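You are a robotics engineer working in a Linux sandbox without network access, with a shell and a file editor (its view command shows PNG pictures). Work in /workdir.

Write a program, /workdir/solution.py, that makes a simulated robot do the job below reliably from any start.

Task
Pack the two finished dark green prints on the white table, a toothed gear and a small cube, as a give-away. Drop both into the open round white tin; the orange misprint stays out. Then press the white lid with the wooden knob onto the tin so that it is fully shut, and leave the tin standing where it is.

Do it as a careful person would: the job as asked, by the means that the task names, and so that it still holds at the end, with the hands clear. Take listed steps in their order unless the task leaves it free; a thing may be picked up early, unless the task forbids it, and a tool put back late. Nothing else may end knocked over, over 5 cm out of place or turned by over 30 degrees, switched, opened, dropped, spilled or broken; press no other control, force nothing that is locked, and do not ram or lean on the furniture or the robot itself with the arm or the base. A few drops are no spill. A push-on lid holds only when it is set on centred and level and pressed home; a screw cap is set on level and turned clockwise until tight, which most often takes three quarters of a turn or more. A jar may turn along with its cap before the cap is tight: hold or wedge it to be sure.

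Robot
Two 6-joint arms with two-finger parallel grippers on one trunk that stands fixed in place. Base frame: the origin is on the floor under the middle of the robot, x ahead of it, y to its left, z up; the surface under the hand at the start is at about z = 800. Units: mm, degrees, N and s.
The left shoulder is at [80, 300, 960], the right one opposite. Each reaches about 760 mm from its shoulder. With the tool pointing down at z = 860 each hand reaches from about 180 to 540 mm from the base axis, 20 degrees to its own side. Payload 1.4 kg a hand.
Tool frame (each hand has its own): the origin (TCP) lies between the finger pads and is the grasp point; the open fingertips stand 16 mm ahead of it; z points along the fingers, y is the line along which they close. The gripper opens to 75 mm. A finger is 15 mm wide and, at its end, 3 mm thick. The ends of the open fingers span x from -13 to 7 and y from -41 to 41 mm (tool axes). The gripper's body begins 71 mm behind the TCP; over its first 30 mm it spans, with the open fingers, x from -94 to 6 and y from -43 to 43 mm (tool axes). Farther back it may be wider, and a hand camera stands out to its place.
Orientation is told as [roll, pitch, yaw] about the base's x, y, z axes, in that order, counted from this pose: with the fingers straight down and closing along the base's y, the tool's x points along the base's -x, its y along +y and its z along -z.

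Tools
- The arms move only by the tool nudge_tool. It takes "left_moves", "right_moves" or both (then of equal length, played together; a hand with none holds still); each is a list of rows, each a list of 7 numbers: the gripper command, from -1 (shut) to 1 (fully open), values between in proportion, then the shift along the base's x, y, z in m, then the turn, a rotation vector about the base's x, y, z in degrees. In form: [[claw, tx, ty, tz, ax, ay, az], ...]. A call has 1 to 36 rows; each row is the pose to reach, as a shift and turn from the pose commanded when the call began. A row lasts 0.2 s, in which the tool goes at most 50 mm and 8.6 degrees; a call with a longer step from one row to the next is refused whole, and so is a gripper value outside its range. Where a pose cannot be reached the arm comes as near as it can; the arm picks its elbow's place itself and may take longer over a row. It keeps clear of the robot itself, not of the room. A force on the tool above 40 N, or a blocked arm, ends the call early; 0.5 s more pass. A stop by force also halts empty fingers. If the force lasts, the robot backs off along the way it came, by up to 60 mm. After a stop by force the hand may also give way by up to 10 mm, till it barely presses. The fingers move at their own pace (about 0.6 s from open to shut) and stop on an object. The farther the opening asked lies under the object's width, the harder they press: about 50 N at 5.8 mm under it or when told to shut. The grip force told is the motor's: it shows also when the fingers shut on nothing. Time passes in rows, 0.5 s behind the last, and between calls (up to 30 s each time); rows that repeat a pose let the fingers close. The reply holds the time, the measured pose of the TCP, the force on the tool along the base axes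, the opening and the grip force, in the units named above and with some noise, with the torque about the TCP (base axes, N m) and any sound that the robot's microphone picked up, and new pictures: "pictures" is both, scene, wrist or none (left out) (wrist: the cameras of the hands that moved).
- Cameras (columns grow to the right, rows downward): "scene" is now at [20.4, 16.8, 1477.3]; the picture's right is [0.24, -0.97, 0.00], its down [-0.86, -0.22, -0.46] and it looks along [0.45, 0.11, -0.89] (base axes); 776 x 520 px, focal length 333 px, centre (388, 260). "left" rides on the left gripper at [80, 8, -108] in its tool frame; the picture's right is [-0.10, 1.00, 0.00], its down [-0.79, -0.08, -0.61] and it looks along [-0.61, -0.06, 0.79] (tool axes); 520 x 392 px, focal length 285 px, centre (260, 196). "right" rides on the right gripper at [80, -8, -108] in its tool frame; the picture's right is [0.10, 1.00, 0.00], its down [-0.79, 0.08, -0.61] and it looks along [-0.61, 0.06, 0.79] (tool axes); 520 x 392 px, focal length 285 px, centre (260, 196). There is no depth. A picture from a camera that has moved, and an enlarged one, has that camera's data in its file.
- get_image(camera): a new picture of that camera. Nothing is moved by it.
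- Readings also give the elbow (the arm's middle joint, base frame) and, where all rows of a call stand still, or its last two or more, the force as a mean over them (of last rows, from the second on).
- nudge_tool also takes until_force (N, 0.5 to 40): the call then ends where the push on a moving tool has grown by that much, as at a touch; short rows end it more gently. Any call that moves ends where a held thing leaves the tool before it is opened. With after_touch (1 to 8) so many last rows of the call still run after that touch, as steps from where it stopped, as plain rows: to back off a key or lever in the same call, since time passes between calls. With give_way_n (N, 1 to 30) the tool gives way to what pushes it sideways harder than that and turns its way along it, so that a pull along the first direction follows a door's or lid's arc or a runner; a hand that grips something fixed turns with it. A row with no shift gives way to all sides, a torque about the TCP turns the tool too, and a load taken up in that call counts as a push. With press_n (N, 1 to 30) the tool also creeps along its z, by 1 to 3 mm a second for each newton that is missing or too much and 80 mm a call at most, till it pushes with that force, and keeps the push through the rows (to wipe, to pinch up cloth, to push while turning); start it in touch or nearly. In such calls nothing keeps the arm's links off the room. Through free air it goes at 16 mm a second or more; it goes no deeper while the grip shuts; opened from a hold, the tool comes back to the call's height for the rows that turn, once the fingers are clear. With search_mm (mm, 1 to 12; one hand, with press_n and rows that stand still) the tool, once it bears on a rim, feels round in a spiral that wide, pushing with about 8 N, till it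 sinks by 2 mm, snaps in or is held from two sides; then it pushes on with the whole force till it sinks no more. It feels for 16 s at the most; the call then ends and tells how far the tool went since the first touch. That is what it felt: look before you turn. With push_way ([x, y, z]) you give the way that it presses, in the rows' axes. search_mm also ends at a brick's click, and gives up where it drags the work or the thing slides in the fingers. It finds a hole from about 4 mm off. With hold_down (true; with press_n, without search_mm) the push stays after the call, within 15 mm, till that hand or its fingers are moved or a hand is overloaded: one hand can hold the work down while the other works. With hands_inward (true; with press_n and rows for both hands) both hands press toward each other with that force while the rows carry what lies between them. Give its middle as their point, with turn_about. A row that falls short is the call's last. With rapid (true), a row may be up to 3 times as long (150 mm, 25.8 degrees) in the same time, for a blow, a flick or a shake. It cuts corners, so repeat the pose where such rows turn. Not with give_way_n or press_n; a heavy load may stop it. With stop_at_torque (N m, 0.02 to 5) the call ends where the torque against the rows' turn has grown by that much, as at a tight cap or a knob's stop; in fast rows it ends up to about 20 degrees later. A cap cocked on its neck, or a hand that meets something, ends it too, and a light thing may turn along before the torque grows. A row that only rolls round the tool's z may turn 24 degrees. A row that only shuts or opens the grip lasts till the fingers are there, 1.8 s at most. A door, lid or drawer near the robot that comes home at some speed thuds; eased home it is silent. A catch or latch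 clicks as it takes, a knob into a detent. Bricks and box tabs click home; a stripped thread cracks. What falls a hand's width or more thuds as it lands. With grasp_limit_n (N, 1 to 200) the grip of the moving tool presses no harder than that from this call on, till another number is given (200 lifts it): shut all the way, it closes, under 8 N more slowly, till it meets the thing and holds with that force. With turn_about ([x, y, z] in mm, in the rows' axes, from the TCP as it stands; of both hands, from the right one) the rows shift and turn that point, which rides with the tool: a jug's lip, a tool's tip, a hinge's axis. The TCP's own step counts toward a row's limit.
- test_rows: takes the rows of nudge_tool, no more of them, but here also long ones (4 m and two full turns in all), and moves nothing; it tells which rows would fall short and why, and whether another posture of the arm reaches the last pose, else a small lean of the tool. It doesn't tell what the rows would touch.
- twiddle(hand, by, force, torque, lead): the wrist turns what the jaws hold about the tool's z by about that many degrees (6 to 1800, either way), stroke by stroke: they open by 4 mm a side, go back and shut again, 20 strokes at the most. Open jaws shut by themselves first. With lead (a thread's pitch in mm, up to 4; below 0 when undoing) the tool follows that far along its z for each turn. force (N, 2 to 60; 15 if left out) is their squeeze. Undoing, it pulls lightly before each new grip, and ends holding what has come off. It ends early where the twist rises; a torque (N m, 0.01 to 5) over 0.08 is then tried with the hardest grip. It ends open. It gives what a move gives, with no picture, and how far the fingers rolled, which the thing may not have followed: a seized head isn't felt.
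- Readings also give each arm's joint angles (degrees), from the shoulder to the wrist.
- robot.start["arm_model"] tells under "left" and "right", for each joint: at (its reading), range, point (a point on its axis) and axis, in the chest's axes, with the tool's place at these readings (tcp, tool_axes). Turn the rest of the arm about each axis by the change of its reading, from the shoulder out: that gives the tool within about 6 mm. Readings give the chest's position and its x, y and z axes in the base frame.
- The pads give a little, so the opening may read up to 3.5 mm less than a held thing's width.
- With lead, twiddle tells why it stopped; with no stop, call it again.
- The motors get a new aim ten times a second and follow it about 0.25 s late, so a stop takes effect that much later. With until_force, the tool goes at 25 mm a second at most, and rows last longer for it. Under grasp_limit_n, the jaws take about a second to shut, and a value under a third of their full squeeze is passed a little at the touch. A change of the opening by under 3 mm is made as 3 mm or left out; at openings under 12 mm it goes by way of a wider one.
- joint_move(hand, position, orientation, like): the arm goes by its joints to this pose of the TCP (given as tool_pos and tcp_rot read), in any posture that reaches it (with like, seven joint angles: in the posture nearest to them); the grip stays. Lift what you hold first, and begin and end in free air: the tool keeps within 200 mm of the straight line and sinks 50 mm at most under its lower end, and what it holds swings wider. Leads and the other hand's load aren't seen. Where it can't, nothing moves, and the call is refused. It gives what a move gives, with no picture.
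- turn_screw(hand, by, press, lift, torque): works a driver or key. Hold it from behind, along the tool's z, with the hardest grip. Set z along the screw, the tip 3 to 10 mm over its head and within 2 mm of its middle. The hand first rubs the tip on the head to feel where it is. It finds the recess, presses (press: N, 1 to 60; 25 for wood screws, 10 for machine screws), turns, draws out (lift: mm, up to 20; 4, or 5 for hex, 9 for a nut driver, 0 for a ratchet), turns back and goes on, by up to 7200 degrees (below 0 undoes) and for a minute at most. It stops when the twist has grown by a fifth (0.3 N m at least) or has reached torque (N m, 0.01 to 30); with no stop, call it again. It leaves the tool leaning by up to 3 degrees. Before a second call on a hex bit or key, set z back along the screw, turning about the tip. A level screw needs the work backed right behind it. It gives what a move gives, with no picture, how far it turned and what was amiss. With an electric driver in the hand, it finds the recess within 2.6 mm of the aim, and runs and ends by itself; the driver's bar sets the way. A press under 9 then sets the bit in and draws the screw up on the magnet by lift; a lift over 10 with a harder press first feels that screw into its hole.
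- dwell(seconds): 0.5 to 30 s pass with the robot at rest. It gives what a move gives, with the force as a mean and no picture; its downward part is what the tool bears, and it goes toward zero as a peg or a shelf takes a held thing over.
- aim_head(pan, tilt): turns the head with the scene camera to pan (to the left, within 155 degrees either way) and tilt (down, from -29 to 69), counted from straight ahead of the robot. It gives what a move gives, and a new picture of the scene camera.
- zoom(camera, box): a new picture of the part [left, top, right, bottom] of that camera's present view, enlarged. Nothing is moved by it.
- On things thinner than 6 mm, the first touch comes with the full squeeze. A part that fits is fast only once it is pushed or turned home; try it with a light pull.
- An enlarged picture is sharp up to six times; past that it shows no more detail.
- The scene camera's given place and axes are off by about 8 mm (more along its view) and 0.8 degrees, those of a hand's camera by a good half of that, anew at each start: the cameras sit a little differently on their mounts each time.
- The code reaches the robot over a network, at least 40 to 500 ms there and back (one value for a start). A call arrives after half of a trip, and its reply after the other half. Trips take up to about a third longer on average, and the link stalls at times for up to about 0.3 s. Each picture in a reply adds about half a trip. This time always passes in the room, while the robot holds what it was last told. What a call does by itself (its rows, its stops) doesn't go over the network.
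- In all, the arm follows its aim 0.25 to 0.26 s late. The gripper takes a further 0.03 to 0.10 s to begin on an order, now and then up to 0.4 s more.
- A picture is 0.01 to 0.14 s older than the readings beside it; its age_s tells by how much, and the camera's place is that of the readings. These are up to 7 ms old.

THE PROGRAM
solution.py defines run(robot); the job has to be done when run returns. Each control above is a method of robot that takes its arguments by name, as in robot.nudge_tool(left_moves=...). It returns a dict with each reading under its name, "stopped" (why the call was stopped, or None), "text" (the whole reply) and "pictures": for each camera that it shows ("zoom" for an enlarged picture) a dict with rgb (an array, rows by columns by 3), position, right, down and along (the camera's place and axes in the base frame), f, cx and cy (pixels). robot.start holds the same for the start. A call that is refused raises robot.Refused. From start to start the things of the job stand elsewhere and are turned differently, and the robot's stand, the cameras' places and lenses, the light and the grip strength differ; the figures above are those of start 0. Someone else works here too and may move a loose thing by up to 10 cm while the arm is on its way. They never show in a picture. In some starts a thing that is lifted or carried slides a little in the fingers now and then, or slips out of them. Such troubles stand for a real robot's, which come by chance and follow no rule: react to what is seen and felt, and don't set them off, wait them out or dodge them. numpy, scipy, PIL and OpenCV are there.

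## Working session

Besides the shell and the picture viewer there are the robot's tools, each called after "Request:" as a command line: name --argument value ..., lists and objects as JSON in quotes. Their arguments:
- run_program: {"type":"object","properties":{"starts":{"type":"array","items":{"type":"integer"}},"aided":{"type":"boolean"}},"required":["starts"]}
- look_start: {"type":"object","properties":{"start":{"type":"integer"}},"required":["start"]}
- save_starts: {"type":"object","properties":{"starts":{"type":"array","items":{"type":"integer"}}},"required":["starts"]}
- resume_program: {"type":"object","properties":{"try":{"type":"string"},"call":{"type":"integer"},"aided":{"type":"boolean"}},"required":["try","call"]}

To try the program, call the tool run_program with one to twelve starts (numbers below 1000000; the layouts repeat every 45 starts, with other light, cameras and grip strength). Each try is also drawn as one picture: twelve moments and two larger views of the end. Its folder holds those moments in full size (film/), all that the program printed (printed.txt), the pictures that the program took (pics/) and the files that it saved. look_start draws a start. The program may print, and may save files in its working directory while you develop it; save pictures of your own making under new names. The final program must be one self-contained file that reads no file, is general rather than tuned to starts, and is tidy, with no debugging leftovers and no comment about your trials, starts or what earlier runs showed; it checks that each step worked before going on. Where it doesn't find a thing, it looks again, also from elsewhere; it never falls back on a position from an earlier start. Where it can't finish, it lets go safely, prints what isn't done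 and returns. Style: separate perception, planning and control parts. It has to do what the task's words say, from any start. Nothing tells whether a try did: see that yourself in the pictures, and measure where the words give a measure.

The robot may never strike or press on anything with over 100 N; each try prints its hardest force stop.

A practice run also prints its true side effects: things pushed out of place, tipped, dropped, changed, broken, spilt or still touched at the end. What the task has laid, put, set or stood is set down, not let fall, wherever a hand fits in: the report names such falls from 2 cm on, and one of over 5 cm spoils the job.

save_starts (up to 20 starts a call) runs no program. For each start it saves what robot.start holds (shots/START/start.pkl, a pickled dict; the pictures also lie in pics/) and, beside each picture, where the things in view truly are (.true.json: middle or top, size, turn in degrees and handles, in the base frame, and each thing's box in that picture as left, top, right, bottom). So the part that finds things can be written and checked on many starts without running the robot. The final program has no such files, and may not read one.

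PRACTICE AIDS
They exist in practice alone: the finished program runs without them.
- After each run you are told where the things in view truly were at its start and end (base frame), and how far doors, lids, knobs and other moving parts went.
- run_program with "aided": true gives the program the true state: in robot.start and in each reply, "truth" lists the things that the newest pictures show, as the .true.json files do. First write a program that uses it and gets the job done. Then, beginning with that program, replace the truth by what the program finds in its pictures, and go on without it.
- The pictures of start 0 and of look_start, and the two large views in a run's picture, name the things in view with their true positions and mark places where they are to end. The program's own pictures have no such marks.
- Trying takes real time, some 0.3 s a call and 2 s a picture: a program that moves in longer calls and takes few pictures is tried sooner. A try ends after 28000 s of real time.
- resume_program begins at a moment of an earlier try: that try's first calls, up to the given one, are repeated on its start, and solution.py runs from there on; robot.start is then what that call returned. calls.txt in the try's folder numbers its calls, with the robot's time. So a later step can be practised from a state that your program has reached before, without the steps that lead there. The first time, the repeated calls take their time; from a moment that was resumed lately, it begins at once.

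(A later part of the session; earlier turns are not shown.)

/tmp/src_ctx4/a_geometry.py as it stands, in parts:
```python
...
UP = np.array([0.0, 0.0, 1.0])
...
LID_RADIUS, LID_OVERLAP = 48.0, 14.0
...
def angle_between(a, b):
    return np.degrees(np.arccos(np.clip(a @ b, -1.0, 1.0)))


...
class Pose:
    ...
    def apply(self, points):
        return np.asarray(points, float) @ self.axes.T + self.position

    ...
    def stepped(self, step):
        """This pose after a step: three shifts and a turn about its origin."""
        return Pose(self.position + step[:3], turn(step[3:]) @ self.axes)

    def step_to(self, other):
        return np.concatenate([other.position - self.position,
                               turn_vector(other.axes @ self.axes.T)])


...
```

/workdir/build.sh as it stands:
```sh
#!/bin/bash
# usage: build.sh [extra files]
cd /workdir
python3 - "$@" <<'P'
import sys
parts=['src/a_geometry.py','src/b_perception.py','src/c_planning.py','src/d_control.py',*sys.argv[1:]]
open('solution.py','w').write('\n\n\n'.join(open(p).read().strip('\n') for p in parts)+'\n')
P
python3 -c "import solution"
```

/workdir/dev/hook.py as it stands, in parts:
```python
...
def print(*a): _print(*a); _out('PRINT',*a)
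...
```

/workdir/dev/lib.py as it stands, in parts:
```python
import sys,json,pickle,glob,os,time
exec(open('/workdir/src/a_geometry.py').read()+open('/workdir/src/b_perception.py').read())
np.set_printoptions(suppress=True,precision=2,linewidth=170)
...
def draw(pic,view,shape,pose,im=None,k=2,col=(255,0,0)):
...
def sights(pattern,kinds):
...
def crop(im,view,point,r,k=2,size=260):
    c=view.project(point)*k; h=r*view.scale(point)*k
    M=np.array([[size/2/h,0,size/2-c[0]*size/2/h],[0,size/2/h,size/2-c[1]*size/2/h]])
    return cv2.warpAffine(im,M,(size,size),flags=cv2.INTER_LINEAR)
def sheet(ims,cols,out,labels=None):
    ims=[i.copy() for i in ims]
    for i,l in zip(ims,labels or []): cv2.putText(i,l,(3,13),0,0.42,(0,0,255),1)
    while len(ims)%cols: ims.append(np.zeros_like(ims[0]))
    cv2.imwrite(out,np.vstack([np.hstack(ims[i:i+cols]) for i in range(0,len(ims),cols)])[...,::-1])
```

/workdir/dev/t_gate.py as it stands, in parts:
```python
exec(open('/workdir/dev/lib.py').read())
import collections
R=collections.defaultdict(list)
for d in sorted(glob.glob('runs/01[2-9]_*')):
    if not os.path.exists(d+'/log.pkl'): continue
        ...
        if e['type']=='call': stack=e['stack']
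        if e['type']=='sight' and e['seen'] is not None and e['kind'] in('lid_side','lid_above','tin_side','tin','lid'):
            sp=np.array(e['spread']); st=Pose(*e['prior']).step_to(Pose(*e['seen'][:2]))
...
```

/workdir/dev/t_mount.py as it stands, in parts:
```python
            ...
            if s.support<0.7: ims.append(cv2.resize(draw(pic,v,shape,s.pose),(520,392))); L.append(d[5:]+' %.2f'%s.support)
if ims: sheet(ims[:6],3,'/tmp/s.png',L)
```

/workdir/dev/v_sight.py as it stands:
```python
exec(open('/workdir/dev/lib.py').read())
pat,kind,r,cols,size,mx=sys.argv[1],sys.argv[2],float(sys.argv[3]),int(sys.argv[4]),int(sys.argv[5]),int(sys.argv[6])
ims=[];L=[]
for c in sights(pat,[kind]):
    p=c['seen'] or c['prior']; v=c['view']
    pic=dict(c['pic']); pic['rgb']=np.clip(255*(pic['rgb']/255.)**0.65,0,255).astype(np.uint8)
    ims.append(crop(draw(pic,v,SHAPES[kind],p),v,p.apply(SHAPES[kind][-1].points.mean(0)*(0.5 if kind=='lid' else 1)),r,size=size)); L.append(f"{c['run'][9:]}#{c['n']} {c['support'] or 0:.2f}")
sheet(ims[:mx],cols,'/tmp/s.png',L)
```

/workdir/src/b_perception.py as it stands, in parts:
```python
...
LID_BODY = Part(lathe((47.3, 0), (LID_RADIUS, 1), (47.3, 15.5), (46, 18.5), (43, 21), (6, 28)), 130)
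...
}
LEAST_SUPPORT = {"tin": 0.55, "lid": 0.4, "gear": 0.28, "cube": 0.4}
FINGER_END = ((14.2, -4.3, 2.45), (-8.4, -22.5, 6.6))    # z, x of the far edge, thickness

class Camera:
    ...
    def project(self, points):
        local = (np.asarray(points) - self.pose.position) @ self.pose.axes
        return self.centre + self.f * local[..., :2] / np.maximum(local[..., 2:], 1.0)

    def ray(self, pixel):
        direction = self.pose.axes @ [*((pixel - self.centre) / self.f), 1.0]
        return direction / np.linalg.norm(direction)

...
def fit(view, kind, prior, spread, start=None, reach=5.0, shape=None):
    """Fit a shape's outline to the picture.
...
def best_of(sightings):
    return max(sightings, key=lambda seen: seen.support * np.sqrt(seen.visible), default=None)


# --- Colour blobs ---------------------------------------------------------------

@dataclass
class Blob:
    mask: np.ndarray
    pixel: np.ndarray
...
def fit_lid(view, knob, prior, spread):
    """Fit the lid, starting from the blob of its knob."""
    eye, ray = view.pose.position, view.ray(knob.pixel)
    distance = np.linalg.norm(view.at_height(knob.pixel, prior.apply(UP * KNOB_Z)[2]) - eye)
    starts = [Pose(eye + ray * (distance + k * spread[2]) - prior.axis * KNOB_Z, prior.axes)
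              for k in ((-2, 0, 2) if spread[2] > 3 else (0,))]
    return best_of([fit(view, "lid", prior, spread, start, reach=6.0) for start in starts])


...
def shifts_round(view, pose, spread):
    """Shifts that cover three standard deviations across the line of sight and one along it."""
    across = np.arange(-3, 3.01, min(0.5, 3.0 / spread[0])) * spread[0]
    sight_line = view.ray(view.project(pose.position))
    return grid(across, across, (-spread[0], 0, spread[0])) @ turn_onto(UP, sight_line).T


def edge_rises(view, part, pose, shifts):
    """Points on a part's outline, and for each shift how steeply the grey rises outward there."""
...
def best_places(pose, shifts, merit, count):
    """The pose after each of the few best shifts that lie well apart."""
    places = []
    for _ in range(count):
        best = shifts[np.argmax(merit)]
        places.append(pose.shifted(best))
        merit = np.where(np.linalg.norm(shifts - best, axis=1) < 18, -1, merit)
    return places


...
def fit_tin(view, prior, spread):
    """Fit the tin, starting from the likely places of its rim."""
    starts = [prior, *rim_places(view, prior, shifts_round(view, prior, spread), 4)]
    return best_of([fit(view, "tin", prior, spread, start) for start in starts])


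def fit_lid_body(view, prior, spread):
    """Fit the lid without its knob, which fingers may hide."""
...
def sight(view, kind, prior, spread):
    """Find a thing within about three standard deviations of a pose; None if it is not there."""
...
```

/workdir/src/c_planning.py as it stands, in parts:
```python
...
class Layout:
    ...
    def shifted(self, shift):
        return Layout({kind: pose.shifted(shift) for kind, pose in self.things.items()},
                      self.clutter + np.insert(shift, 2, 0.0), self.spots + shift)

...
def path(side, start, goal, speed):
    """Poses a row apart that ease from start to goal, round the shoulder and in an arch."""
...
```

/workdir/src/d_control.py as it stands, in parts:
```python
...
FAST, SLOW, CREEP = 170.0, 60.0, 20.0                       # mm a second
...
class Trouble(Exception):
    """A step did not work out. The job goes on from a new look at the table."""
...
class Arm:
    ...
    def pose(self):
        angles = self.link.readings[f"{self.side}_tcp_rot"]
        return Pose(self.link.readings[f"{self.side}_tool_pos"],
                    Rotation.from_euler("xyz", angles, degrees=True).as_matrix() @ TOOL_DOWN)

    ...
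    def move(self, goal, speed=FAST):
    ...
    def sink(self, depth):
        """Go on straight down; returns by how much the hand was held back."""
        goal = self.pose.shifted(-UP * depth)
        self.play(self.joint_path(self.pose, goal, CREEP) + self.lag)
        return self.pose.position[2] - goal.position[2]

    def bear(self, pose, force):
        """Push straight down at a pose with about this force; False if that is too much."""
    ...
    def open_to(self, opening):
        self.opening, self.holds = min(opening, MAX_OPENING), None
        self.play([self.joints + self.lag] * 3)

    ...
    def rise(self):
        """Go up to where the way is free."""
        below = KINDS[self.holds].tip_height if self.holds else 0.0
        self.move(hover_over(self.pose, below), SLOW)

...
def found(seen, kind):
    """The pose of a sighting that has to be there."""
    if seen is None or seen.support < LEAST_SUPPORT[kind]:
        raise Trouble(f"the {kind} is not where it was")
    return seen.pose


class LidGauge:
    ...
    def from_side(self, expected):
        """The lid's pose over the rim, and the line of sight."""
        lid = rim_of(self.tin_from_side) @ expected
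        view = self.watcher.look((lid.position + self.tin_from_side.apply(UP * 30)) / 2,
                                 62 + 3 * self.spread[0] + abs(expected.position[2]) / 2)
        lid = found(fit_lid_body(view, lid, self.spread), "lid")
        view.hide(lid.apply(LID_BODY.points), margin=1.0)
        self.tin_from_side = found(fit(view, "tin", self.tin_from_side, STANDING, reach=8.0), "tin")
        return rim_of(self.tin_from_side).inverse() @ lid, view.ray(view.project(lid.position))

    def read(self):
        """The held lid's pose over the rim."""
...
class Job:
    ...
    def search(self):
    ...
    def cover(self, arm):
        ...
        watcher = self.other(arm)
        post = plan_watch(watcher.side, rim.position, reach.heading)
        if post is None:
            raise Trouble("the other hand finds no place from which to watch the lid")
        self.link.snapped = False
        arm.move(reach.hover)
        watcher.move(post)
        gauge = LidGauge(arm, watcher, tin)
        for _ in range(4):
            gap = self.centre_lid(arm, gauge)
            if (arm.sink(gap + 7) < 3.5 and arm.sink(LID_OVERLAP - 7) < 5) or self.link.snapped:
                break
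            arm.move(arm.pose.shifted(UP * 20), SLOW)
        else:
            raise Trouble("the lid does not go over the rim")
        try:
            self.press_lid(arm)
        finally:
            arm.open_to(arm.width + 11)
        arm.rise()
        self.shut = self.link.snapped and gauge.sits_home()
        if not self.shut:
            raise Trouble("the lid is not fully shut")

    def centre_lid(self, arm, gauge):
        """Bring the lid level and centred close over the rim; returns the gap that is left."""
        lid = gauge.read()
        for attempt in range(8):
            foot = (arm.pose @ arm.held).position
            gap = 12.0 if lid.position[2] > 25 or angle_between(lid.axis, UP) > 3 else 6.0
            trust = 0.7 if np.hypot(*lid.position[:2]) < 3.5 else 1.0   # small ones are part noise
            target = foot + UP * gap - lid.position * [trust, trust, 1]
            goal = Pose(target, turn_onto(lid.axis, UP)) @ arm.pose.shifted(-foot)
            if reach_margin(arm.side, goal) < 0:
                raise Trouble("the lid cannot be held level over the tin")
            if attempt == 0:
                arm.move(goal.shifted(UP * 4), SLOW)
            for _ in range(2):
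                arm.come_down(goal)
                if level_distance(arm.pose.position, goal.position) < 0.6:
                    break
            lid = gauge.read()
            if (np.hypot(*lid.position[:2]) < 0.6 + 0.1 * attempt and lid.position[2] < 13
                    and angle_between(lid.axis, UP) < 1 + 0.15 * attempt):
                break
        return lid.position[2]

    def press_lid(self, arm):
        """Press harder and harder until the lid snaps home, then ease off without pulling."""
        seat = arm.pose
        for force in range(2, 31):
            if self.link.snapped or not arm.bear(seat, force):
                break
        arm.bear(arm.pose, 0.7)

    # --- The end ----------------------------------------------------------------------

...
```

```bash
cd /workdir; cat > dev/v43.py <<'E'
exec(open('/workdir/dev/lib.py').read())
S=[c for c in sights('018_start43',['lid_side'])]
c=S[0]; view=c['view']; prior=c['prior']; spread=c['spread']
shifts = shifts_round(view, prior, spread)
rises = np.abs(edge_rises(view, LID_BODY, prior, shifts)[1])
merit = (rises / (rises + 0.05)).sum(axis=1)
ims=[]
for start in [prior, *best_places(prior, shifts, merit, 4)]:
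    s=fit(view, "lid", prior, spread, start, shape=[LID_BODY]); print(prior.step_to(start)[:3],s.support,prior.step_to(s.pose))
print()
ok=np.abs(shifts[:,2])<3*spread[2]
for start in [prior, *best_places(prior, shifts[ok], merit[ok], 4)]:
    s=fit(view, "lid", prior, spread, start, shape=[LID_BODY]); print(prior.step_to(start)[:3],s.support,prior.step_to(s.pose))
    ims.append(crop(draw(c['pic'],view,[LID_BODY],s.pose,k=3),view,prior.position,90,k=3,size=380))
sheet(ims,3,'/tmp/s.png')
E
python3 dev/v43.py
```

```text
[0. 0. 0.] 0.4828453823225634 [ -0.67 -14.79   3.18   3.84  -8.64   0.42]
[ 21.69   7.98 -48.69] 0.5267819445369264 [ 17.35 -38.46 -37.66  -8.02   1.36   0.14]
[ 16.36   6.12 -65.79] 0.5626698659458801 [ 14.14   1.19 -66.35  -0.33   2.55   0.06]
[  5.24 -13.   -60.24] 0.5729345250032636 [ 18.31   9.32 -69.14   0.75   3.58   0.1 ]
[ 14.21 -11.71 -41.06] 0.48989297887312777 [ 18.49 -36.33 -38.31  -7.63   0.82  -0.15]

[0. 0. 0.] 0.4828453823225634 [ -0.67 -14.79   3.18   3.84  -8.64   0.42]
[ 12.11  17.61 -12.01] 0.5277713017432224 [-20.96 -80.99   1.88 -14.89   2.8   -0.16]
[5.42 0.04 7.78] 0.7636365924385252 [ 6.98  7.69  5.84 -0.08 -1.23  0.13]
[ 13.15 -32.87 -32.1 ] 0.45187547893982594 [ 10.9  -26.87 -29.49   6.46  -2.32   0.03]
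[-5.42 -0.04 -7.78] 0.543668144708425 [-25.24 -80.53   1.63 -15.08   2.84  -0.03]
```

View /tmp/s.png

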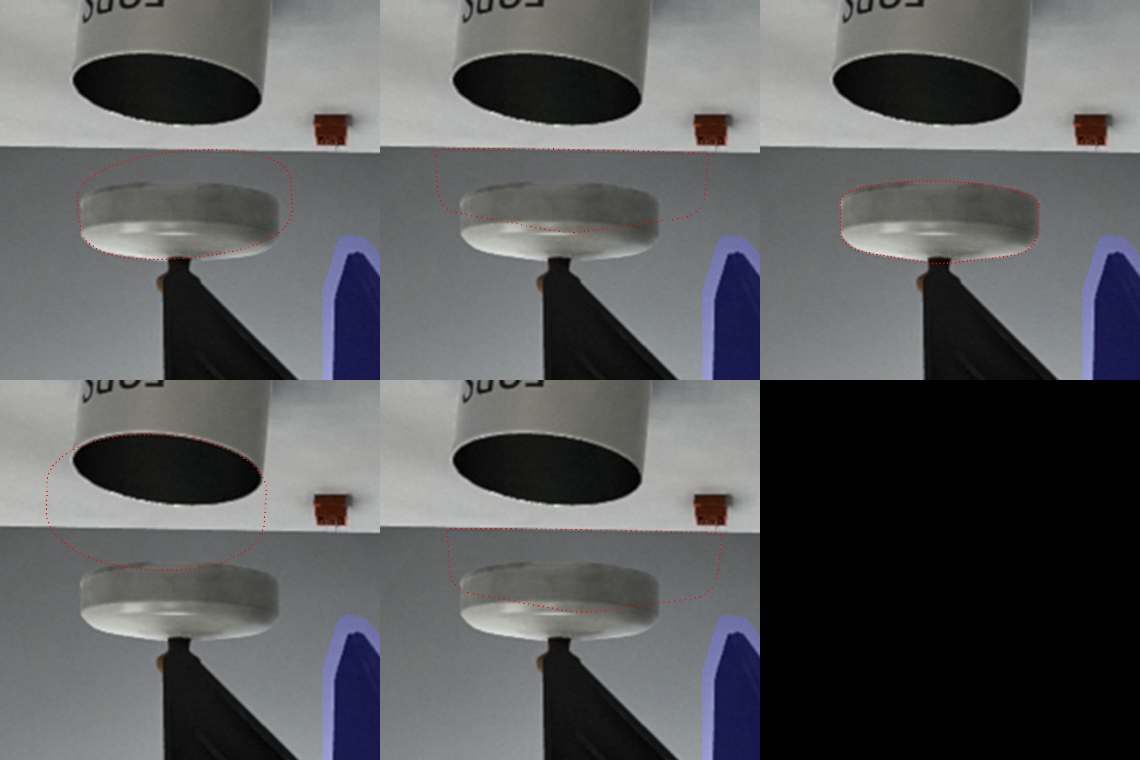

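```bash
cd /workdir; nproc; cat > dev/t_side.py <<'E'
exec(open('/workdir/dev/lib.py').read())
from multiprocessing import Pool
cv2.setNumThreads(1)
def variant(view,prior,spread,soft,gate,count,enough,pw):
    shifts = shifts_round(view, prior, spread)
    if gate: shifts=shifts[np.abs(shifts[:,2])<gate*spread[2]]
    rises = np.abs(edge_rises(view, LID_BODY, prior, shifts)[1])
    merit = (rises / (rises + soft)).sum(axis=1)-pw*((shifts/spread[:3])**2).sum(1)
    fits=[]
    for start in [prior, *best_places(prior, shifts, merit, count)]:
        fits.append(fit(view, "lid", prior, spread, start, shape=[LID_BODY]))
        if fits[-1].support>enough: break
    return best_of(fits),len(fits)
V={'old':(0.05,0,4,9,0),'gate':(0.05,3,4,9,0),'gate8':(0.05,3,8,9,0),'soft':(0.02,3,8,9,0),'soft2':(0.01,3,8,9,0)}
def job(run):
    out=[]; rng=np.random.default_rng(1)
    for c in sights(run,['lid_side']):
        if c['spread'][0]<10: continue
        good=c['seen']
        if c['support']<0.7:
            if run!='018_start43': continue
            good=c['prior'].stepped(np.array([6.98,7.69,5.84,-0.08,-1.23,0.13]))
        view=c['view']; spread=np.array([22,22,12,5,5,1.])
        for k in range(4 if run!='018_start43' else 12):
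            prior=good.stepped(rng.normal(size=6)*[16,16,9,2,2,0])
            row=[]
            for n,v in V.items():
                s,m=variant(view,prior,spread,*v); d=s.pose.position-good.position; ray=view.ray(view.project(good.position))
                row.append((np.linalg.norm(d-ray*(d@ray))<2 and abs(d@ray)<12,s.support))
            out.append((run,row))
    return out
runs=[os.path.basename(d) for d in sorted(glob.glob('runs/01[2-9]_*'))]
with Pool(4) as p: R=sum(p.map(job,runs),[])
A=np.array([r[1] for r in R],float)
for i,n in enumerate(V):
    ok=A[:,i,0]>0; print(n,len(ok),'fail',(~ok).sum(),'fail sup',np.sort(A[~ok,i,1]),'ok sup',np.percentile(A[ok,i,1],[0,2,10]),[r[0] for r,o in zip(R,ok) if not o])
E
time OMP_NUM_THREADS=1 python3 dev/t_side.py
```

```text
2
old 296 fail 12 fail sup [0.5  0.56 0.58 0.58 0.59 0.59 0.62 0.63 0.84 0.84 0.84 0.84] ok sup [0.65 0.74 0.82] ['015_start19', '015_start19', '015_start19', '015_start19', '018_start43', '018_start43', '018_start43', '018_start43', '018_start43', '018_start43', '018_start43', '018_start43']
gate 296 fail 7 fail sup [0.52 0.54 0.59 0.84 0.84 0.84 0.84] ok sup [0.65 0.76 0.8 ] ['015_start19', '015_start19', '015_start19', '015_start19', '018_start43', '018_start43', '018_start43']
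gate8 296 fail 7 fail sup [0.52 0.55 0.59 0.84 0.84 0.84 0.84] ok sup [0.74 0.76 0.8 ] ['015_start19', '015_start19', '015_start19', '015_start19', '018_start43', '018_start43', '018_start43']
soft 296 fail 5 fail sup [0.48 0.84 0.84 0.84 0.84] ok sup [0.74 0.76 0.77] ['015_start19', '015_start19', '015_start19', '015_start19', '018_start43']
soft2 296 fail 4 fail sup [0.84 0.84 0.84 0.84] ok sup [0.74 0.76 0.77] ['015_start19', '015_start19', '015_start19', '015_start19']
real	4m18.294s
user	7m45.222s
sys	0m8.242s
```

```bash
cd /workdir; grep -n "sight\|PLAN\|survey\|GAUGE\|mount" runs/018_start34/out.txt | cut -c1-220; grep -h " bear [0-9]* True" runs/01[2-8]*/out.txt | grep -v "bear 0" | python3 -c "
import sys,re,numpy as np
v=[]
for l in sys.stdin:
    m=re.search(r'bear (\S+) True miss \[(.*?)\]',l); x=[float(t) for t in m.group(2).split()]; v.append((x[2],float(m.group(1))))
v=sorted(v,reverse=True); print(len(v)); print(v[25:50])"; python3 dev/v_sight.py 018_start34 tin 90 4 380 8
```

```text
7:#9 survey {'lid': (array([ 440.7, -190.4]), array([ 0.7, 19.6])), 'tin': (array([ 317.3, -175.9]), array([ 3.3, 16.1])), 'cube': (array([494.6,  43.9]), array([-2.4, 14.9])), 'gear': (array([442.3,  71.7]), array([-1.7
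8:PLAN gear ('right', 24, 25) true [444.  58. 800.]
10:#11 mount right [ 2.   2.8  4.6 -0.2  0.  -0. ] 0.64
11:#12 sight gear sup 0.76 vis 1.00 pos [439.7  60.1 803.8] step [ -2.6 -11.6   3.8   1.4   0.8   6. ] tilt [1.4 0.8] err [-4.3  2.1  3.8]
14:#15 sight gear sup 0.77 vis 1.00 pos [441.8  57.1 803.1] step [ 2.1 -2.9 -0.7 -0.2  0.3 -2.6] tilt [1.2 1. ] err [-2.2 -0.9  3.1]
19:#20 sight tin sup 0.86 vis 0.65 pos [ 313.2 -190.6  797.9] step [-3.6 -0.1 -5.2  0.5  0.5  5.2] tilt [0.5 0.5] err [-0.8  1.4 -2.1]
21:#22 sight tin sup 0.79 vis 0.67 pos [ 312.8 -190.6  798.3] step [-0.4  0.   0.4  0.2  0.3  1. ] tilt [0.7 0.8] err [-1.2  1.4 -1.7]
29:#31 survey {'lid': (array([ 440.7, -190.4]), array([ 0.7, 19.6])), 'tin': (array([ 318.6, -176.6]), array([ 3.6, 16.4])), 'cube': (array([494.6,  43.9]), array([-2.4, 14.9]))} 46
30:PLAN cube ('left', -24, 20) true [497.  29. 800.]
32:#33 mount left [ 0.9 -0.4 -1.4 -0.2  0.1 -0.4] 0.7
33:#34 sight cube sup 0.88 vis 1.00 pos [506.5  -0.  813.5] step [ 12.  -43.9  13.5  -3.4  -1.7   0.1] tilt [-3.4 -1.7] err [  9.5 -29.   13.5]
38:#39 sight cube sup 0.94 vis 1.00 pos [498.4   4.8 814.5] step [-8.2  4.9  1.  -1.5 -0.1 -0.5] tilt [-4.9 -1.7] err [  1.4 -24.2  14.5]
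40:#41 sight cube sup 0.94 vis 1.00 pos [499.2   7.4 815.6] step [ 0.8  2.5  1.1 -0.6 -1.1  0.2] tilt [-5.5 -2.8] err [  2.2 -21.6  15.6]
45:#46 sight tin sup 0.56 vis 0.70 pos [ 298.7 -225.6  830.6] step [-24.5 -12.6  15.   -4.4  -1.  -11.8] tilt [-4.4 -0.5] err [-16.3 -32.6  30.6]
47:#48 sight tin sup 0.76 vis 0.73 pos [ 293.9 -230.6  827.3] step [-4.8 -5.  -3.3 -4.2 -0.   2.9] tilt [-8.6 -0.9] err [-21.1 -37.6  27.3]
57:#58 survey {'lid': (array([ 440.7, -190.4]), array([ 0.7, 19.6])), 'tin': (array([ 318.6, -176.6]), array([ 3.6, 16.4]))} 46
58:PLAN lid ('right', 16, 20) true [ 440. -210.  800.]
60:#59 mount right [ 2.   2.8  4.6 -0.2  0.  -0. ] 0.64
61:#60 sight lid sup 0.61 vis 0.64 pos [ 437.1 -207.3  799.8] step [ -3.5 -16.8  -0.2   0.8   1.4   0.4] tilt [0.8 1.4] err [-2.9  2.7 -0.2]
65:#64 sight lid sup 0.68 vis 0.90 pos [ 439.  -209.6  799.2] step [ 1.8 -2.3 -0.7  0.  -0.  -1.5] tilt [0.8 1.3] err [-1.   0.4 -0.8]
71:#70 sight tin sup 0.82 vis 1.00 pos [ 305.9 -228.9  860.7] step [-11.  -33.1  61.5  -8.2  -3.3  -0.1] tilt [-8.2 -3.3] err [ -9.1 -35.9  60.7]
78:#72 GAUGE [ 0.88 -3.63 46.48] t[-0.7 -1.5] true [ 1. -4. 45.] tilt 2
88:#77 GAUGE [-0.21  2.21  9.28] t[-0.4 -0.8] true [0. 2. 9.] tilt 1
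97:#81 GAUGE [-1.15  1.07  6.07] t[0.2 0.2] true [-1.  0.  6.] tilt 1
106:#85 GAUGE [-0.83 -0.36  5.45] t[-0.3  0.2] true [-1.  0.  5.] tilt 1
114:#88 GAUGE [-0.28  0.5   4.82] t[ 0.2 -0.1] true [0. 0. 4.] tilt 1
198
[(34.7, 5.0), (25.7, 4.0), (19.8, 3.0), (11.1, 2.0), (6.0, 6.0), (4.9, 5.0), (4.9, 4.0), (4.6, 3.0), (4.0, 4.0), (4.0, 3.0), (3.8, 4.0), (3.7, 5.0), (3.7, 4.0), (3.7, 2.0), (3.4, 4.0), (3.2, 4.0), (3.1, 5.0), (3.0, 3.0), (2.9, 5.0), (2.9, 5.0), (2.9, 3.0), (2.8, 4.0), (2.7, 3.0), (2.7, 3.0), (2.7, 2.0)]
```

View /tmp/s.png

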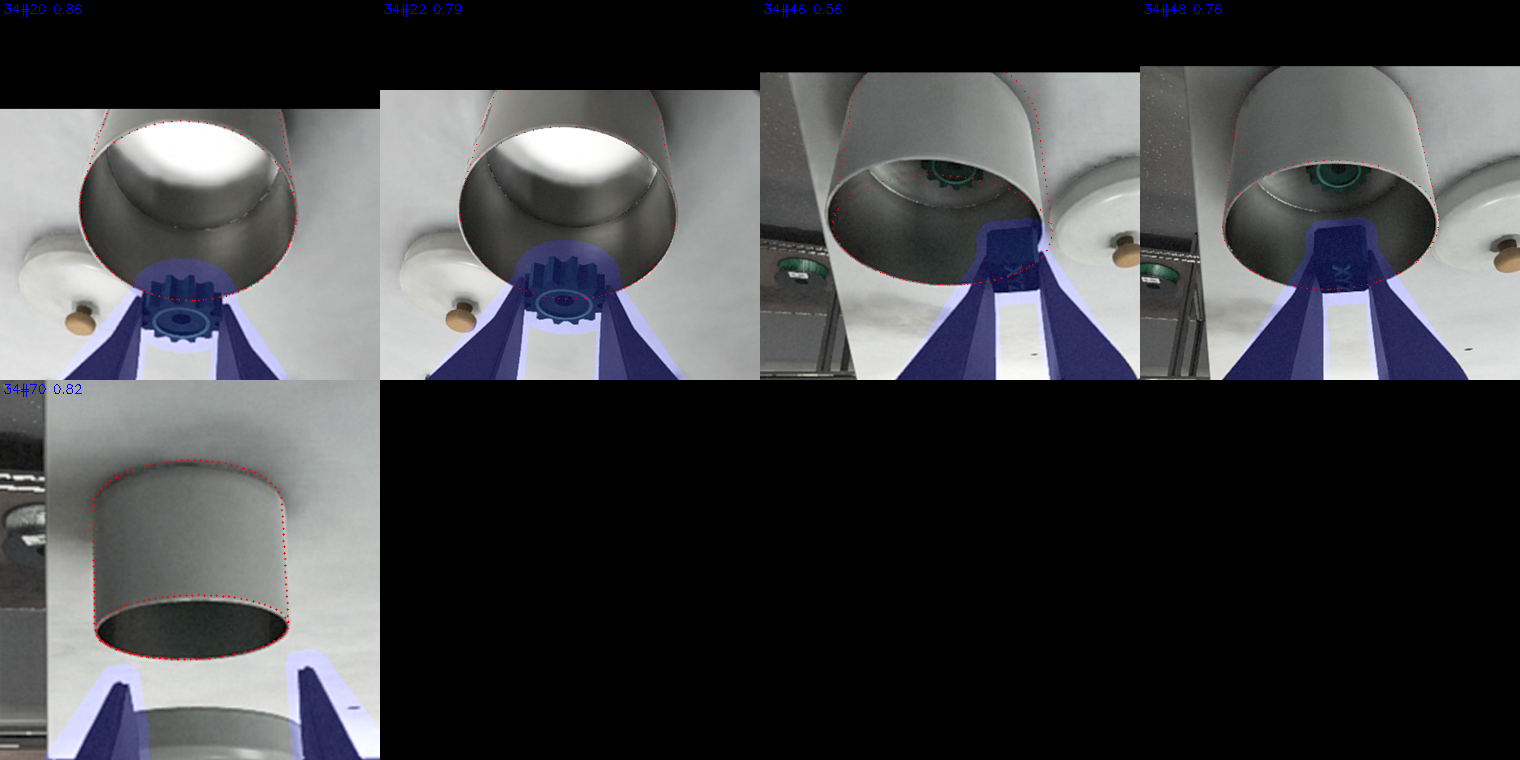

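```bash
cd /workdir; cat > dev/t_tilt.py <<'E'
exec(open('/workdir/dev/lib.py').read())
from multiprocessing import Pool
cv2.setNumThreads(1)
def job(run):
    out=[]; rng=np.random.default_rng(1)
    for c in sights(run,['tin']):
        if c['spread'][0]<10 or c['seen'] is None or c['support']<0.7: continue
        good=c['seen']; view=c['view']
        near=c['spread'][2]<20
        a=rng.uniform(0,2*np.pi)
        prior=good.stepped(np.array([*rng.normal(size=3)*[12,12,8],7*np.cos(a),7*np.sin(a),0])); row=[]
        for sr in (3,5):
            spread=np.array([20,20,9,sr,sr,30.]) if near else np.array([24,24,24,sr,sr,1.])
            s=fit_tin(view,prior,spread); d=s.pose.apply(UP*60)-good.apply(UP*60)
            row.append((np.linalg.norm(d),s.support-c['support'],s.support))
        out.append((run,near,row))
    return out
runs=[os.path.basename(d) for d in sorted(glob.glob('runs/01[4568]_*'))]
with Pool(2) as p: R=sum(p.map(job,runs),[])
for near in (True,False):
    A=np.array([r[2] for r in R if r[1]==near],float)
    for i in range(2): print(near,i,len(A),'dist',np.percentile(A[:,i,0],[50,90,97,100]),'dsup',np.percentile(A[:,i,1],[0,3,10,50]),'n<.55',(A[:,i,2]<.55).sum())
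E
time OMP_NUM_THREADS=1 python3 dev/t_tilt.py
```

```text
True 0 86 dist [0.07 0.46 1.57 9.85] dsup [-0.21 -0.1  -0.03 -0.  ] n<.55 0
True 1 86 dist [0.06 0.6  1.43 9.26] dsup [-0.22 -0.13 -0.04 -0.  ] n<.55 1
False 0 124 dist [0.07 0.83 5.29 8.9 ] dsup [-0.04 -0.02 -0.01 -0.  ] n<.55 0
False 1 124 dist [0.07 0.74 5.19 7.93] dsup [-0.03 -0.02 -0.01 -0.  ] n<.55 0
real	1m12.671s
user	2m7.642s
sys	0m4.995s
```

```bash
cd /workdir; python3 - <<'E'
s=open('dev/t_tilt.py').read()
s=s.replace("""        for sr in (3,5):
""","""        for sr in (3,4.5):
""").replace("""s=fit_tin(view,prior,spread); d=""","""s=fit_tin(view,prior,spread); s=best_of([s,fit(view,'tin',prior,spread,s.pose,reach=10.0)]); d=""")
open('dev/t_tilt2.py','w').write(s)
E
time OMP_NUM_THREADS=1 python3 dev/t_tilt2.py
```

```text
True 0 86 dist [0.04 0.25 0.46 1.2 ] dsup [-0.04 -0.02 -0.01 -0.  ] n<.55 0
True 1 86 dist [0.05 0.37 0.61 1.01] dsup [-0.04 -0.02 -0.01 -0.  ] n<.55 0
False 0 124 dist [0.07 0.83 5.29 8.9 ] dsup [-0.04 -0.02 -0.01  0.  ] n<.55 0
False 1 124 dist [0.09 0.7  5.19 7.93] dsup [-0.03 -0.02 -0.01  0.  ] n<.55 0
real	1m25.227s
user	2m28.300s
sys	0m5.611s
```

```bash
cd /workdir; cat > dev/sub.py <<'E'
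def sub(path, pairs):
    s=open(path).read()
    for a,b in pairs:
        assert s.count(a)==1,(path,a,s.count(a))
        s=s.replace(a,b)
    open(path,'w').write(s)
E
python3 - <<'E'
import sys; sys.path.insert(0,'dev')
from sub import sub
sub('src/b_perception.py',[
('''    return max(sightings, key=lambda seen: seen.support * np.sqrt(seen.visible), default=None)
''','''    return max(sightings, key=lambda seen: seen.support * np.sqrt(seen.visible), default=None)


def best_fit(view, kind, prior, spread, starts, reach=5.0, shape=None):
    """The best fit from several starts, with a second pass in case even that start was poor."""
    first = best_of([fit(view, kind, prior, spread, start, reach, shape) for start in starts])
    return best_of([first, fit(view, kind, prior, spread, first.pose, 10.0, shape)])
'''),
('''    return best_of([fit(view, "lid", prior, spread, start, reach=6.0) for start in starts])
''','''    return best_fit(view, "lid", prior, spread, starts, reach=6.0)
'''),
('''    places = []
    for _ in range(count):
''','''    places = []
    while len(places) < count and merit.max() >= 0:
'''),
('''    return best_of([fit(view, "tin", prior, spread, start) for start in starts])
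''','''    return best_fit(view, "tin", prior, spread, starts)
'''),
('''    shifts = shifts_round(view, prior, spread)
    rises = np.abs(edge_rises(view, LID_BODY, prior, shifts)[1])
    merit = (rises / (rises + 0.05)).sum(axis=1)
    return best_of([fit(view, "lid", prior, spread, start, shape=[LID_BODY])
                    for start in [prior, *best_places(prior, shifts, merit, 4)]])
''','''    shifts = shifts_round(view, prior, spread)
    shifts = shifts[np.abs(shifts[:, 2]) < 3 * spread[2]]
    rises = np.abs(edge_rises(view, LID_BODY, prior, shifts)[1])
    merit = (rises / (rises + 0.01)).sum(axis=1)        # faint edges count as much as the tin's
    starts = [prior, *best_places(prior, shifts, merit, 8)]
    return best_fit(view, "lid", prior, spread, starts, shape=[LID_BODY])
'''),
('''LEAST_SUPPORT = {"tin": 0.55, "lid": 0.4, "gear": 0.28, "cube": 0.4}
''','''LEAST_SUPPORT = {"tin": 0.55, "lid": 0.4, "lid's body": 0.57, "gear": 0.28, "cube": 0.4}
'''),
])
sub('src/d_control.py',[
('''        lid = found(fit_lid_body(view, lid, self.spread), "lid")
''','''        lid = found(fit_lid_body(view, lid, self.spread), "lid's body")
'''),
('''        for _ in range(4):
            gap = self.centre_lid(arm, gauge)
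            if (arm.sink(gap + 7) < 3.5 and arm.sink(LID_OVERLAP - 7) < 5) or self.link.snapped:
                break
            arm.move(arm.pose.shifted(UP * 20), SLOW)
        else:
            raise Trouble("the lid does not go over the rim")
        try:
            self.press_lid(arm)
        finally:
            arm.open_to(arm.width + 11)
        arm.rise()
''','''        try:
            self.seat_lid(arm, gauge)
            self.press_lid(arm)
        except Trouble:
            if not self.link.snapped:       # else the hand must let go, or it lifts the tin
                raise
        arm.open_to(arm.width + 11)
        arm.rise()
'''),
('''    def centre_lid(self, arm, gauge):
''','''    def seat_lid(self, arm, gauge):
        """Lower the lid over the rim; where it lands on the rim, lift it and centre it anew."""
        for _ in range(4):
            gap = self.centre_lid(arm, gauge)
            if (arm.sink(gap + 7) < 3.5 and arm.sink(LID_OVERLAP - 7) < 5) or self.link.snapped:
                return
            arm.move(arm.pose.shifted(UP * 20), SLOW)
        raise Trouble("the lid does not go over the rim")

    def centre_lid(self, arm, gauge):
'''),
('''            if self.link.snapped or not arm.bear(seat, force):
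                break
''','''            if self.link.snapped or not arm.bear(seat, force):
                break
            if arm.pose.position[2] < seat.position[2] - LID_OVERLAP:
                raise Trouble("the lid finds no rim under it")
'''),
])
E
cat > dev/t_same.py <<'E'
exec(open('/workdir/dev/lib.py').read())
from multiprocessing import Pool
cv2.setNumThreads(1)
def job(run):
    out=[]
    for c in sights(run,['lid','lid_side']):
        if c['seen'] is None: continue
        view=c['view']
        s=sight(view,'lid',c['prior'],c['spread']) if c['kind']=='lid' else fit_lid_body(view,c['prior'],c['spread'])
        if s is None: print('NONE',run,c['n']); continue
        d=s.pose.position-c['seen'].position; ray=view.ray(view.project(s.pose.position))
        key=(c['kind'],c['spread'][0]>10,'sits_home' in c['call']['stack'])
        out.append((key,np.linalg.norm(d-ray*(d@ray)),d@ray,angle_between(s.pose.axis,c['seen'].axis),s.support-c['support'],s.support,run,c['n']))
    return out
runs=[os.path.basename(d) for d in sorted(glob.glob('runs/01[468]_*'))]
with Pool(2) as p: R=sum(p.map(job,runs),[])
for key in sorted({r[0] for r in R}):
    S=[r for r in R if r[0]==key]; A=np.abs(np.array([r[1:6] for r in S]))
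    print(key,len(S)); print(np.percentile(A,[50,90,100],axis=0), 'min sup',np.sort(A[:,4])[:5])
    for r in sorted(S,key=lambda r:-r[1])[:3]: print('    ',np.array(r[1:6]),r[6:])
E
time OMP_NUM_THREADS=1 python3 dev/t_same.py
```

```text
('lid', np.False_, False) 45
[[0.   0.   0.   0.   0.7 ]
 [0.   0.   0.   0.   0.77]
 [0.01 0.02 0.02 0.   0.79]] min sup [0.6  0.6  0.61 0.61 0.61]
     [0.01 0.01 0.02 0.   0.79] ('016_start11', 55)
     [ 0.01  0.02  0.02 -0.    0.76] ('018_start6', 62)
     [ 0.   -0.    0.01  0.    0.71] ('016_start35', 92)
('lid', np.True_, False) 40
[[0.   0.   0.   0.   0.64]
 [0.03 0.09 0.05 0.   0.77]
 [0.14 0.67 0.12 0.   0.82]] min sup [0.49 0.5  0.5  0.53 0.53]
     [0.14 0.67 0.11 0.   0.61] ('018_start43', 137)
     [0.11 0.44 0.09 0.   0.76] ('018_start9', 74)
     [0.08 0.2  0.06 0.   0.53] ('018_start3', 87)
('lid_side', np.False_, False) 117
[[0.   0.   0.   0.   0.8 ]
 [0.01 0.05 0.01 0.   0.86]
 [9.54 5.   9.41 0.02 0.88]] min sup [0.42 0.42 0.42 0.43 0.43]
     [9.54 5.   8.26 0.   0.43] ('018_start43', 81)
     [9.5  2.14 9.41 0.   0.42] ('018_start43', 96)
     [ 0.9  -0.95  1.24  0.01  0.76] ('016_start11', 79)
('lid_side', np.False_, True) 33
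[[0.   0.   0.   0.   0.7 ]
 [0.   0.01 0.   0.   0.75]
 [0.03 0.07 0.03 0.01 0.77]] min sup [0.59 0.61 0.62 0.62 0.63]
     [ 0.03  0.07  0.03 -0.    0.72] ('018_start24', 107)
     [ 0.01 -0.06  0.03  0.01  0.63] ('018_start13', 95)
     [0.01 0.04 0.   0.   0.61] ('014_start1017', 77)
('lid_side', np.True_, False) 34
[[ 0.    0.    0.    0.    0.89]
 [ 0.02  0.1   0.02  0.    0.94]
 [73.98 16.73  4.88  0.19  0.95]] min sup [0.76 0.77 0.77 0.82 0.85]
     [ 73.98 -16.73   4.88   0.19   0.76] ('018_start43', 66)
     [ 1.24 -9.13  0.97  0.1   0.95] ('018_start9', 85)
     [ 0.02 -0.24  0.02  0.    0.9 ] ('016_start22', 95)
real	0m38.244s
user	1m3.622s
sys	0m3.173s
```

```bash
cd /workdir; ./build.sh dev/hook.py; cat > dev/summ.py <<'E'
import sys,glob,re,os
import numpy as np
for d in sorted(glob.glob('runs/'+sys.argv[1])):
    if not os.path.exists(d+'/out.txt'): continue
    L=open(d+'/out.txt').read().splitlines()
    sup={}
    for l in L:
        m=re.search(r'sight (\w+) sup (\S+)',l) or re.search(r'fit (lid_side|lid_above|tin_side) (\S+)',l)
        if m: sup[m.group(1)]=min(sup.get(m.group(1),1),float(m.group(2)))
    g=[l for l in L if 'GAUGE' in l]
    print(d[5:],'gauges',len(g),'sinks',sum(' sink ' in l for l in L),'bears',sum(' bear ' in l for l in L),'none',sum('NONE' in l for l in L),'mount',[l.split()[-1] for l in L if ' mount ' in l],sup,[l.split()[1] for l in L if l.startswith('HOME')])
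    for l in L:
        if ('MOVED' in l or ('PRINT' in l and 'Both' not in l) or 'Traceback' in l or ('!!' in l and "['heard: snap'] None" not in l)): print('      ',l[:200])
E
```

```text
(no output)
```

Request:
run_program --starts '[3013,3014,3015,3016,3017,3018,3019,3020,3021,3022,3023,3024]' --aided true

```text
start 3013: the program ran to its end; ended at 169 s after 96 calls; force stops 0; side effects: none; picture: runs/019_start3013/film.png
truly, at the start (base frame, mm): printed gear middle [402.0, 226.0, 805.0], turned -129.0 degrees; gift tin middle [615.0, 173.0, 830.0], turned 16.0 degrees; test block middle [571.0, 271.0, 810.0], turned -17.0 degrees; lid middle [490.0, -160.0, 822.0], turned 90.0 degrees; misprinted test block middle [549.0, 374.0, 807.0], turned 90.0 degrees
truly, at the end (base frame, mm): printed gear middle [639.0, 168.0, 809.0], turned -126.0 degrees; gift tin middle [617.0, 174.0, 830.0], turned 16.0 degrees; test block middle [629.0, 171.0, 825.0], turned -10.0 degrees; misprinted test block middle [549.0, 374.0, 807.0], turned 90.0 degrees; lid middle [617.0, 174.0, 868.0], turned 123.0 degrees
Both prints are packed and the tin is shut.

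start 3014: the program ran to its end; ended at 203 s after 114 calls; force stops 0; side effects: none; picture: runs/019_start3014/film.png
truly, at the start (base frame, mm): printed gear middle [545.0, 139.0, 805.0], turned 53.0 degrees; gift tin middle [442.0, -8.0, 830.0], turned 154.0 degrees; test block middle [605.0, 46.0, 810.0], turned -62.0 degrees; misprinted test block middle [515.0, 262.0, 807.0], turned 90.0 degrees; lid middle [540.0, -160.0, 822.0], turned 90.0 degrees
truly, at the end (base frame, mm): gift tin middle [442.0, -8.0, 830.0], turned 154.0 degrees; misprinted test block middle [515.0, 262.0, 807.0], turned 90.0 degrees; lid middle [442.0, -8.0, 868.0], turned 112.0 degrees
Both prints are packed and the tin is shut.

start 3015: the program ran to its end; ended at 222 s after 131 calls; force stops 0; side effects: none; picture: runs/019_start3015/film.png
truly, at the start (base frame, mm): printed gear middle [382.0, 347.0, 805.0], turned 19.0 degrees; gift tin middle [477.0, -11.0, 830.0], turned -15.0 degrees; test block middle [599.0, 91.0, 810.0], turned 126.0 degrees; misprinted test block middle [499.0, 320.0, 807.0], turned 90.0 degrees; lid middle [440.0, -160.0, 822.0], turned 90.0 degrees
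truly, at the end (base frame, mm): printed gear middle [480.0, -15.0, 809.0], turned -26.0 degrees; gift tin middle [477.0, -11.0, 830.0], turned -16.0 degrees; misprinted test block middle [499.0, 320.0, 807.0], turned 90.0 degrees; lid middle [477.0, -11.0, 868.0], turned 105.0 degrees
Both prints are packed and the tin is shut.

start 3016: the program ran to its end; ended at 178 s after 104 calls; force stops 0; side effects: none; picture: runs/019_start3016/film.png
truly, at the start (base frame, mm): printed gear middle [441.0, 254.0, 805.0], turned 98.0 degrees; gift tin middle [462.0, 47.0, 830.0], turned 177.0 degrees; test block middle [604.0, 112.0, 810.0], turned 91.0 degrees; misprinted test block middle [499.0, 222.0, 807.0], turned 90.0 degrees; lid middle [440.0, -160.0, 822.0], turned 90.0 degrees
truly, at the end (base frame, mm): printed gear middle [468.0, 42.0, 809.0], turned 74.0 degrees; gift tin middle [464.0, 47.0, 830.0], turned 177.0 degrees; misprinted test block middle [499.0, 222.0, 807.0], turned 90.0 degrees; lid middle [464.0, 47.0, 868.0], turned 109.0 degrees
Both prints are packed and the tin is shut.

start 3017: the program ran to its end; ended at 153 s after 92 calls; force stops 0; side effects: none; picture: runs/019_start3017/film.png
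truly, at the start (base frame, mm): printed gear middle [359.0, 95.0, 805.0], turned -154.0 degrees; gift tin middle [475.0, 38.0, 830.0], turned 91.0 degrees; test block middle [501.0, 112.0, 810.0], turned -137.0 degrees; misprinted test block middle [422.0, 262.0, 807.0], turned 90.0 degrees; lid middle [490.0, -160.0, 822.0], turned 90.0 degrees
truly, at the end (base frame, mm): gift tin middle [476.0, 39.0, 830.0], turned 91.0 degrees; test block middle [458.0, 47.0, 815.0], turned -113.0 degrees; misprinted test block middle [422.0, 262.0, 807.0], turned 90.0 degrees; lid middle [476.0, 39.0, 868.0], turned 112.0 degrees
Both prints are packed and the tin is shut.

start 3018: the program ran to its end; ended at 191 s after 99 calls; force stops 0; side effects: none; picture: runs/019_start3018/film.png
truly, at the start (base frame, mm): printed gear middle [500.0, 166.0, 805.0], turned 98.0 degrees; gift tin middle [613.0, -118.0, 830.0], turned 120.0 degrees; test block middle [631.0, 37.0, 810.0], turned -6.0 degrees; lid middle [490.0, -210.0, 822.0], turned 90.0 degrees; misprinted test block middle [549.0, 160.0, 807.0], turned 90.0 degrees
truly, at the end (base frame, mm): printed gear middle [627.0, -115.0, 809.0], turned 91.0 degrees; gift tin middle [613.0, -119.0, 830.0], turned 120.0 degrees; test block middle [591.0, -128.0, 814.0], turned 13.0 degrees; misprinted test block middle [549.0, 160.0, 807.0], turned 90.0 degrees; lid middle [613.0, -119.0, 868.0], turned 98.0 degrees
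Both prints are packed and the tin is shut.

start 3019: the program ran to its end; ended at 229 s after 109 calls; force stops 0; side effects: none; picture: runs/019_start3019/film.png
truly, at the start (base frame, mm): printed gear middle [454.0, 134.0, 805.0], turned -106.0 degrees; gift tin middle [478.0, -71.0, 830.0], turned -4.0 degrees; test block middle [573.0, 74.0, 810.0], turned 107.0 degrees; misprinted test block middle [492.0, 212.0, 807.0], turned 90.0 degrees; lid middle [590.0, -210.0, 822.0], turned 90.0 degrees
truly, at the end (base frame, mm): printed gear middle [499.0, -84.0, 809.0], turned -125.0 degrees; gift tin middle [478.0, -72.0, 830.0], turned -4.0 degrees; test block middle [464.0, -85.0, 815.0], turned 110.0 degrees; misprinted test block middle [492.0, 212.0, 807.0], turned 90.0 degrees; lid middle [478.0, -72.0, 868.0], turned 110.0 degrees
Both prints are packed and the tin is shut.

start 3020: the program ran to its end; ended at 180 s after 95 calls; force stops 0; side effects: none; picture: runs/019_start3020/film.png
truly, at the start (base frame, mm): printed gear middle [314.0, 71.0, 805.0], turned 107.0 degrees; gift tin middle [431.0, 7.0, 830.0], turned 158.0 degrees; test block middle [514.0, 20.0, 810.0], turned 177.0 degrees; misprinted test block middle [499.0, 212.0, 807.0], turned 90.0 degrees; lid middle [440.0, -160.0, 822.0], turned 90.0 degrees
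truly, at the end (base frame, mm): gift tin middle [431.0, 6.0, 830.0], turned 158.0 degrees; test block middle [432.0, 0.0, 825.0], turned -121.0 degrees; misprinted test block middle [499.0, 212.0, 807.0], turned 90.0 degrees; lid middle [431.0, 6.0, 868.0], turned 110.0 degrees
Both prints are packed and the tin is shut.

start 3021: the program ran to its end; ended at 208 s after 96 calls; force stops 0; side effects: none; picture: runs/019_start3021/film.png
truly, at the start (base frame, mm): printed gear middle [438.0, 110.0, 805.0], turned -152.0 degrees; gift tin middle [422.0, -84.0, 830.0], turned 10.0 degrees; test block middle [563.0, 11.0, 810.0], turned -23.0 degrees; misprinted test block middle [440.0, 262.0, 807.0], turned 90.0 degrees; lid middle [540.0, -160.0, 822.0], turned 90.0 degrees
truly, at the end (base frame, mm): printed gear middle [430.0, -95.0, 809.0], turned -172.0 degrees; gift tin middle [422.0, -85.0, 830.0], turned 10.0 degrees; test block middle [424.0, -88.0, 825.0], turned -41.0 degrees; misprinted test block middle [440.0, 262.0, 807.0], turned 90.0 degrees; lid middle [422.0, -85.0, 868.0], turned 103.0 degrees
Both prints are packed and the tin is shut.

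start 3022: the program ran to its end; ended at 155 s after 91 calls; force stops 0; side effects: none; picture: runs/019_start3022/film.png
truly, at the start (base frame, mm): printed gear middle [370.0, 341.0, 805.0], turned -124.0 degrees; gift tin middle [447.0, 59.0, 830.0], turned 155.0 degrees; test block middle [590.0, 202.0, 810.0], turned -121.0 degrees; lid middle [490.0, -160.0, 822.0], turned 90.0 degrees
truly, at the end (base frame, mm): printed gear middle [456.0, 59.0, 809.0], turned -165.0 degrees; gift tin middle [449.0, 61.0, 830.0], turned 156.0 degrees; test block middle [458.0, 59.0, 825.0], turned -120.0 degrees; misprinted test block middle [549.0, 401.0, 807.0], turned 90.0 degrees; lid middle [449.0, 61.0, 868.0], turned 114.0 degrees
Both prints are packed and the tin is shut.

start 3023: the program ran to its end; ended at 167 s after 88 calls; force stops 0; side effects: none; picture: runs/019_start3023/film.png
truly, at the start (base frame, mm): printed gear middle [586.0, 73.0, 805.0], turned 153.0 degrees; gift tin middle [542.0, -20.0, 830.0], turned -73.0 degrees; test block middle [634.0, 224.0, 810.0], turned -59.0 degrees; misprinted test block middle [529.0, 262.0, 807.0], turned 90.0 degrees; lid middle [440.0, -160.0, 822.0], turned 90.0 degrees
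truly, at the end (base frame, mm): printed gear middle [562.0, -35.0, 809.0], turned 150.0 degrees; gift tin middle [542.0, -21.0, 830.0], turned -73.0 degrees; test block middle [531.0, -5.0, 815.0], turned 38.0 degrees; misprinted test block middle [529.0, 262.0, 807.0], turned 90.0 degrees
Both prints are packed and the tin is shut.

start 3024: the program ran to its end; ended at 187 s after 104 calls; force stops 0; side effects: none; picture: runs/019_start3024/film.png
truly, at the start (base frame, mm): printed gear middle [437.0, 131.0, 805.0], turned 133.0 degrees; gift tin middle [450.0, -20.0, 830.0], turned 17.0 degrees; test block middle [448.0, 76.0, 810.0], turned -67.0 degrees; misprinted test block middle [483.0, 262.0, 807.0], turned 90.0 degrees; lid middle [540.0, -160.0, 822.0], turned 90.0 degrees
truly, at the end (base frame, mm): printed gear middle [463.0, -27.0, 809.0], turned 149.0 degrees; gift tin middle [450.0, -21.0, 830.0], turned 17.0 degrees; test block middle [459.0, -28.0, 825.0], turned -36.0 degrees; misprinted test block middle [483.0, 262.0, 807.0], turned 90.0 degrees; lid middle [450.0, -21.0, 868.0], turned 109.0 degrees
Both prints are packed and the tin is shut.
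```

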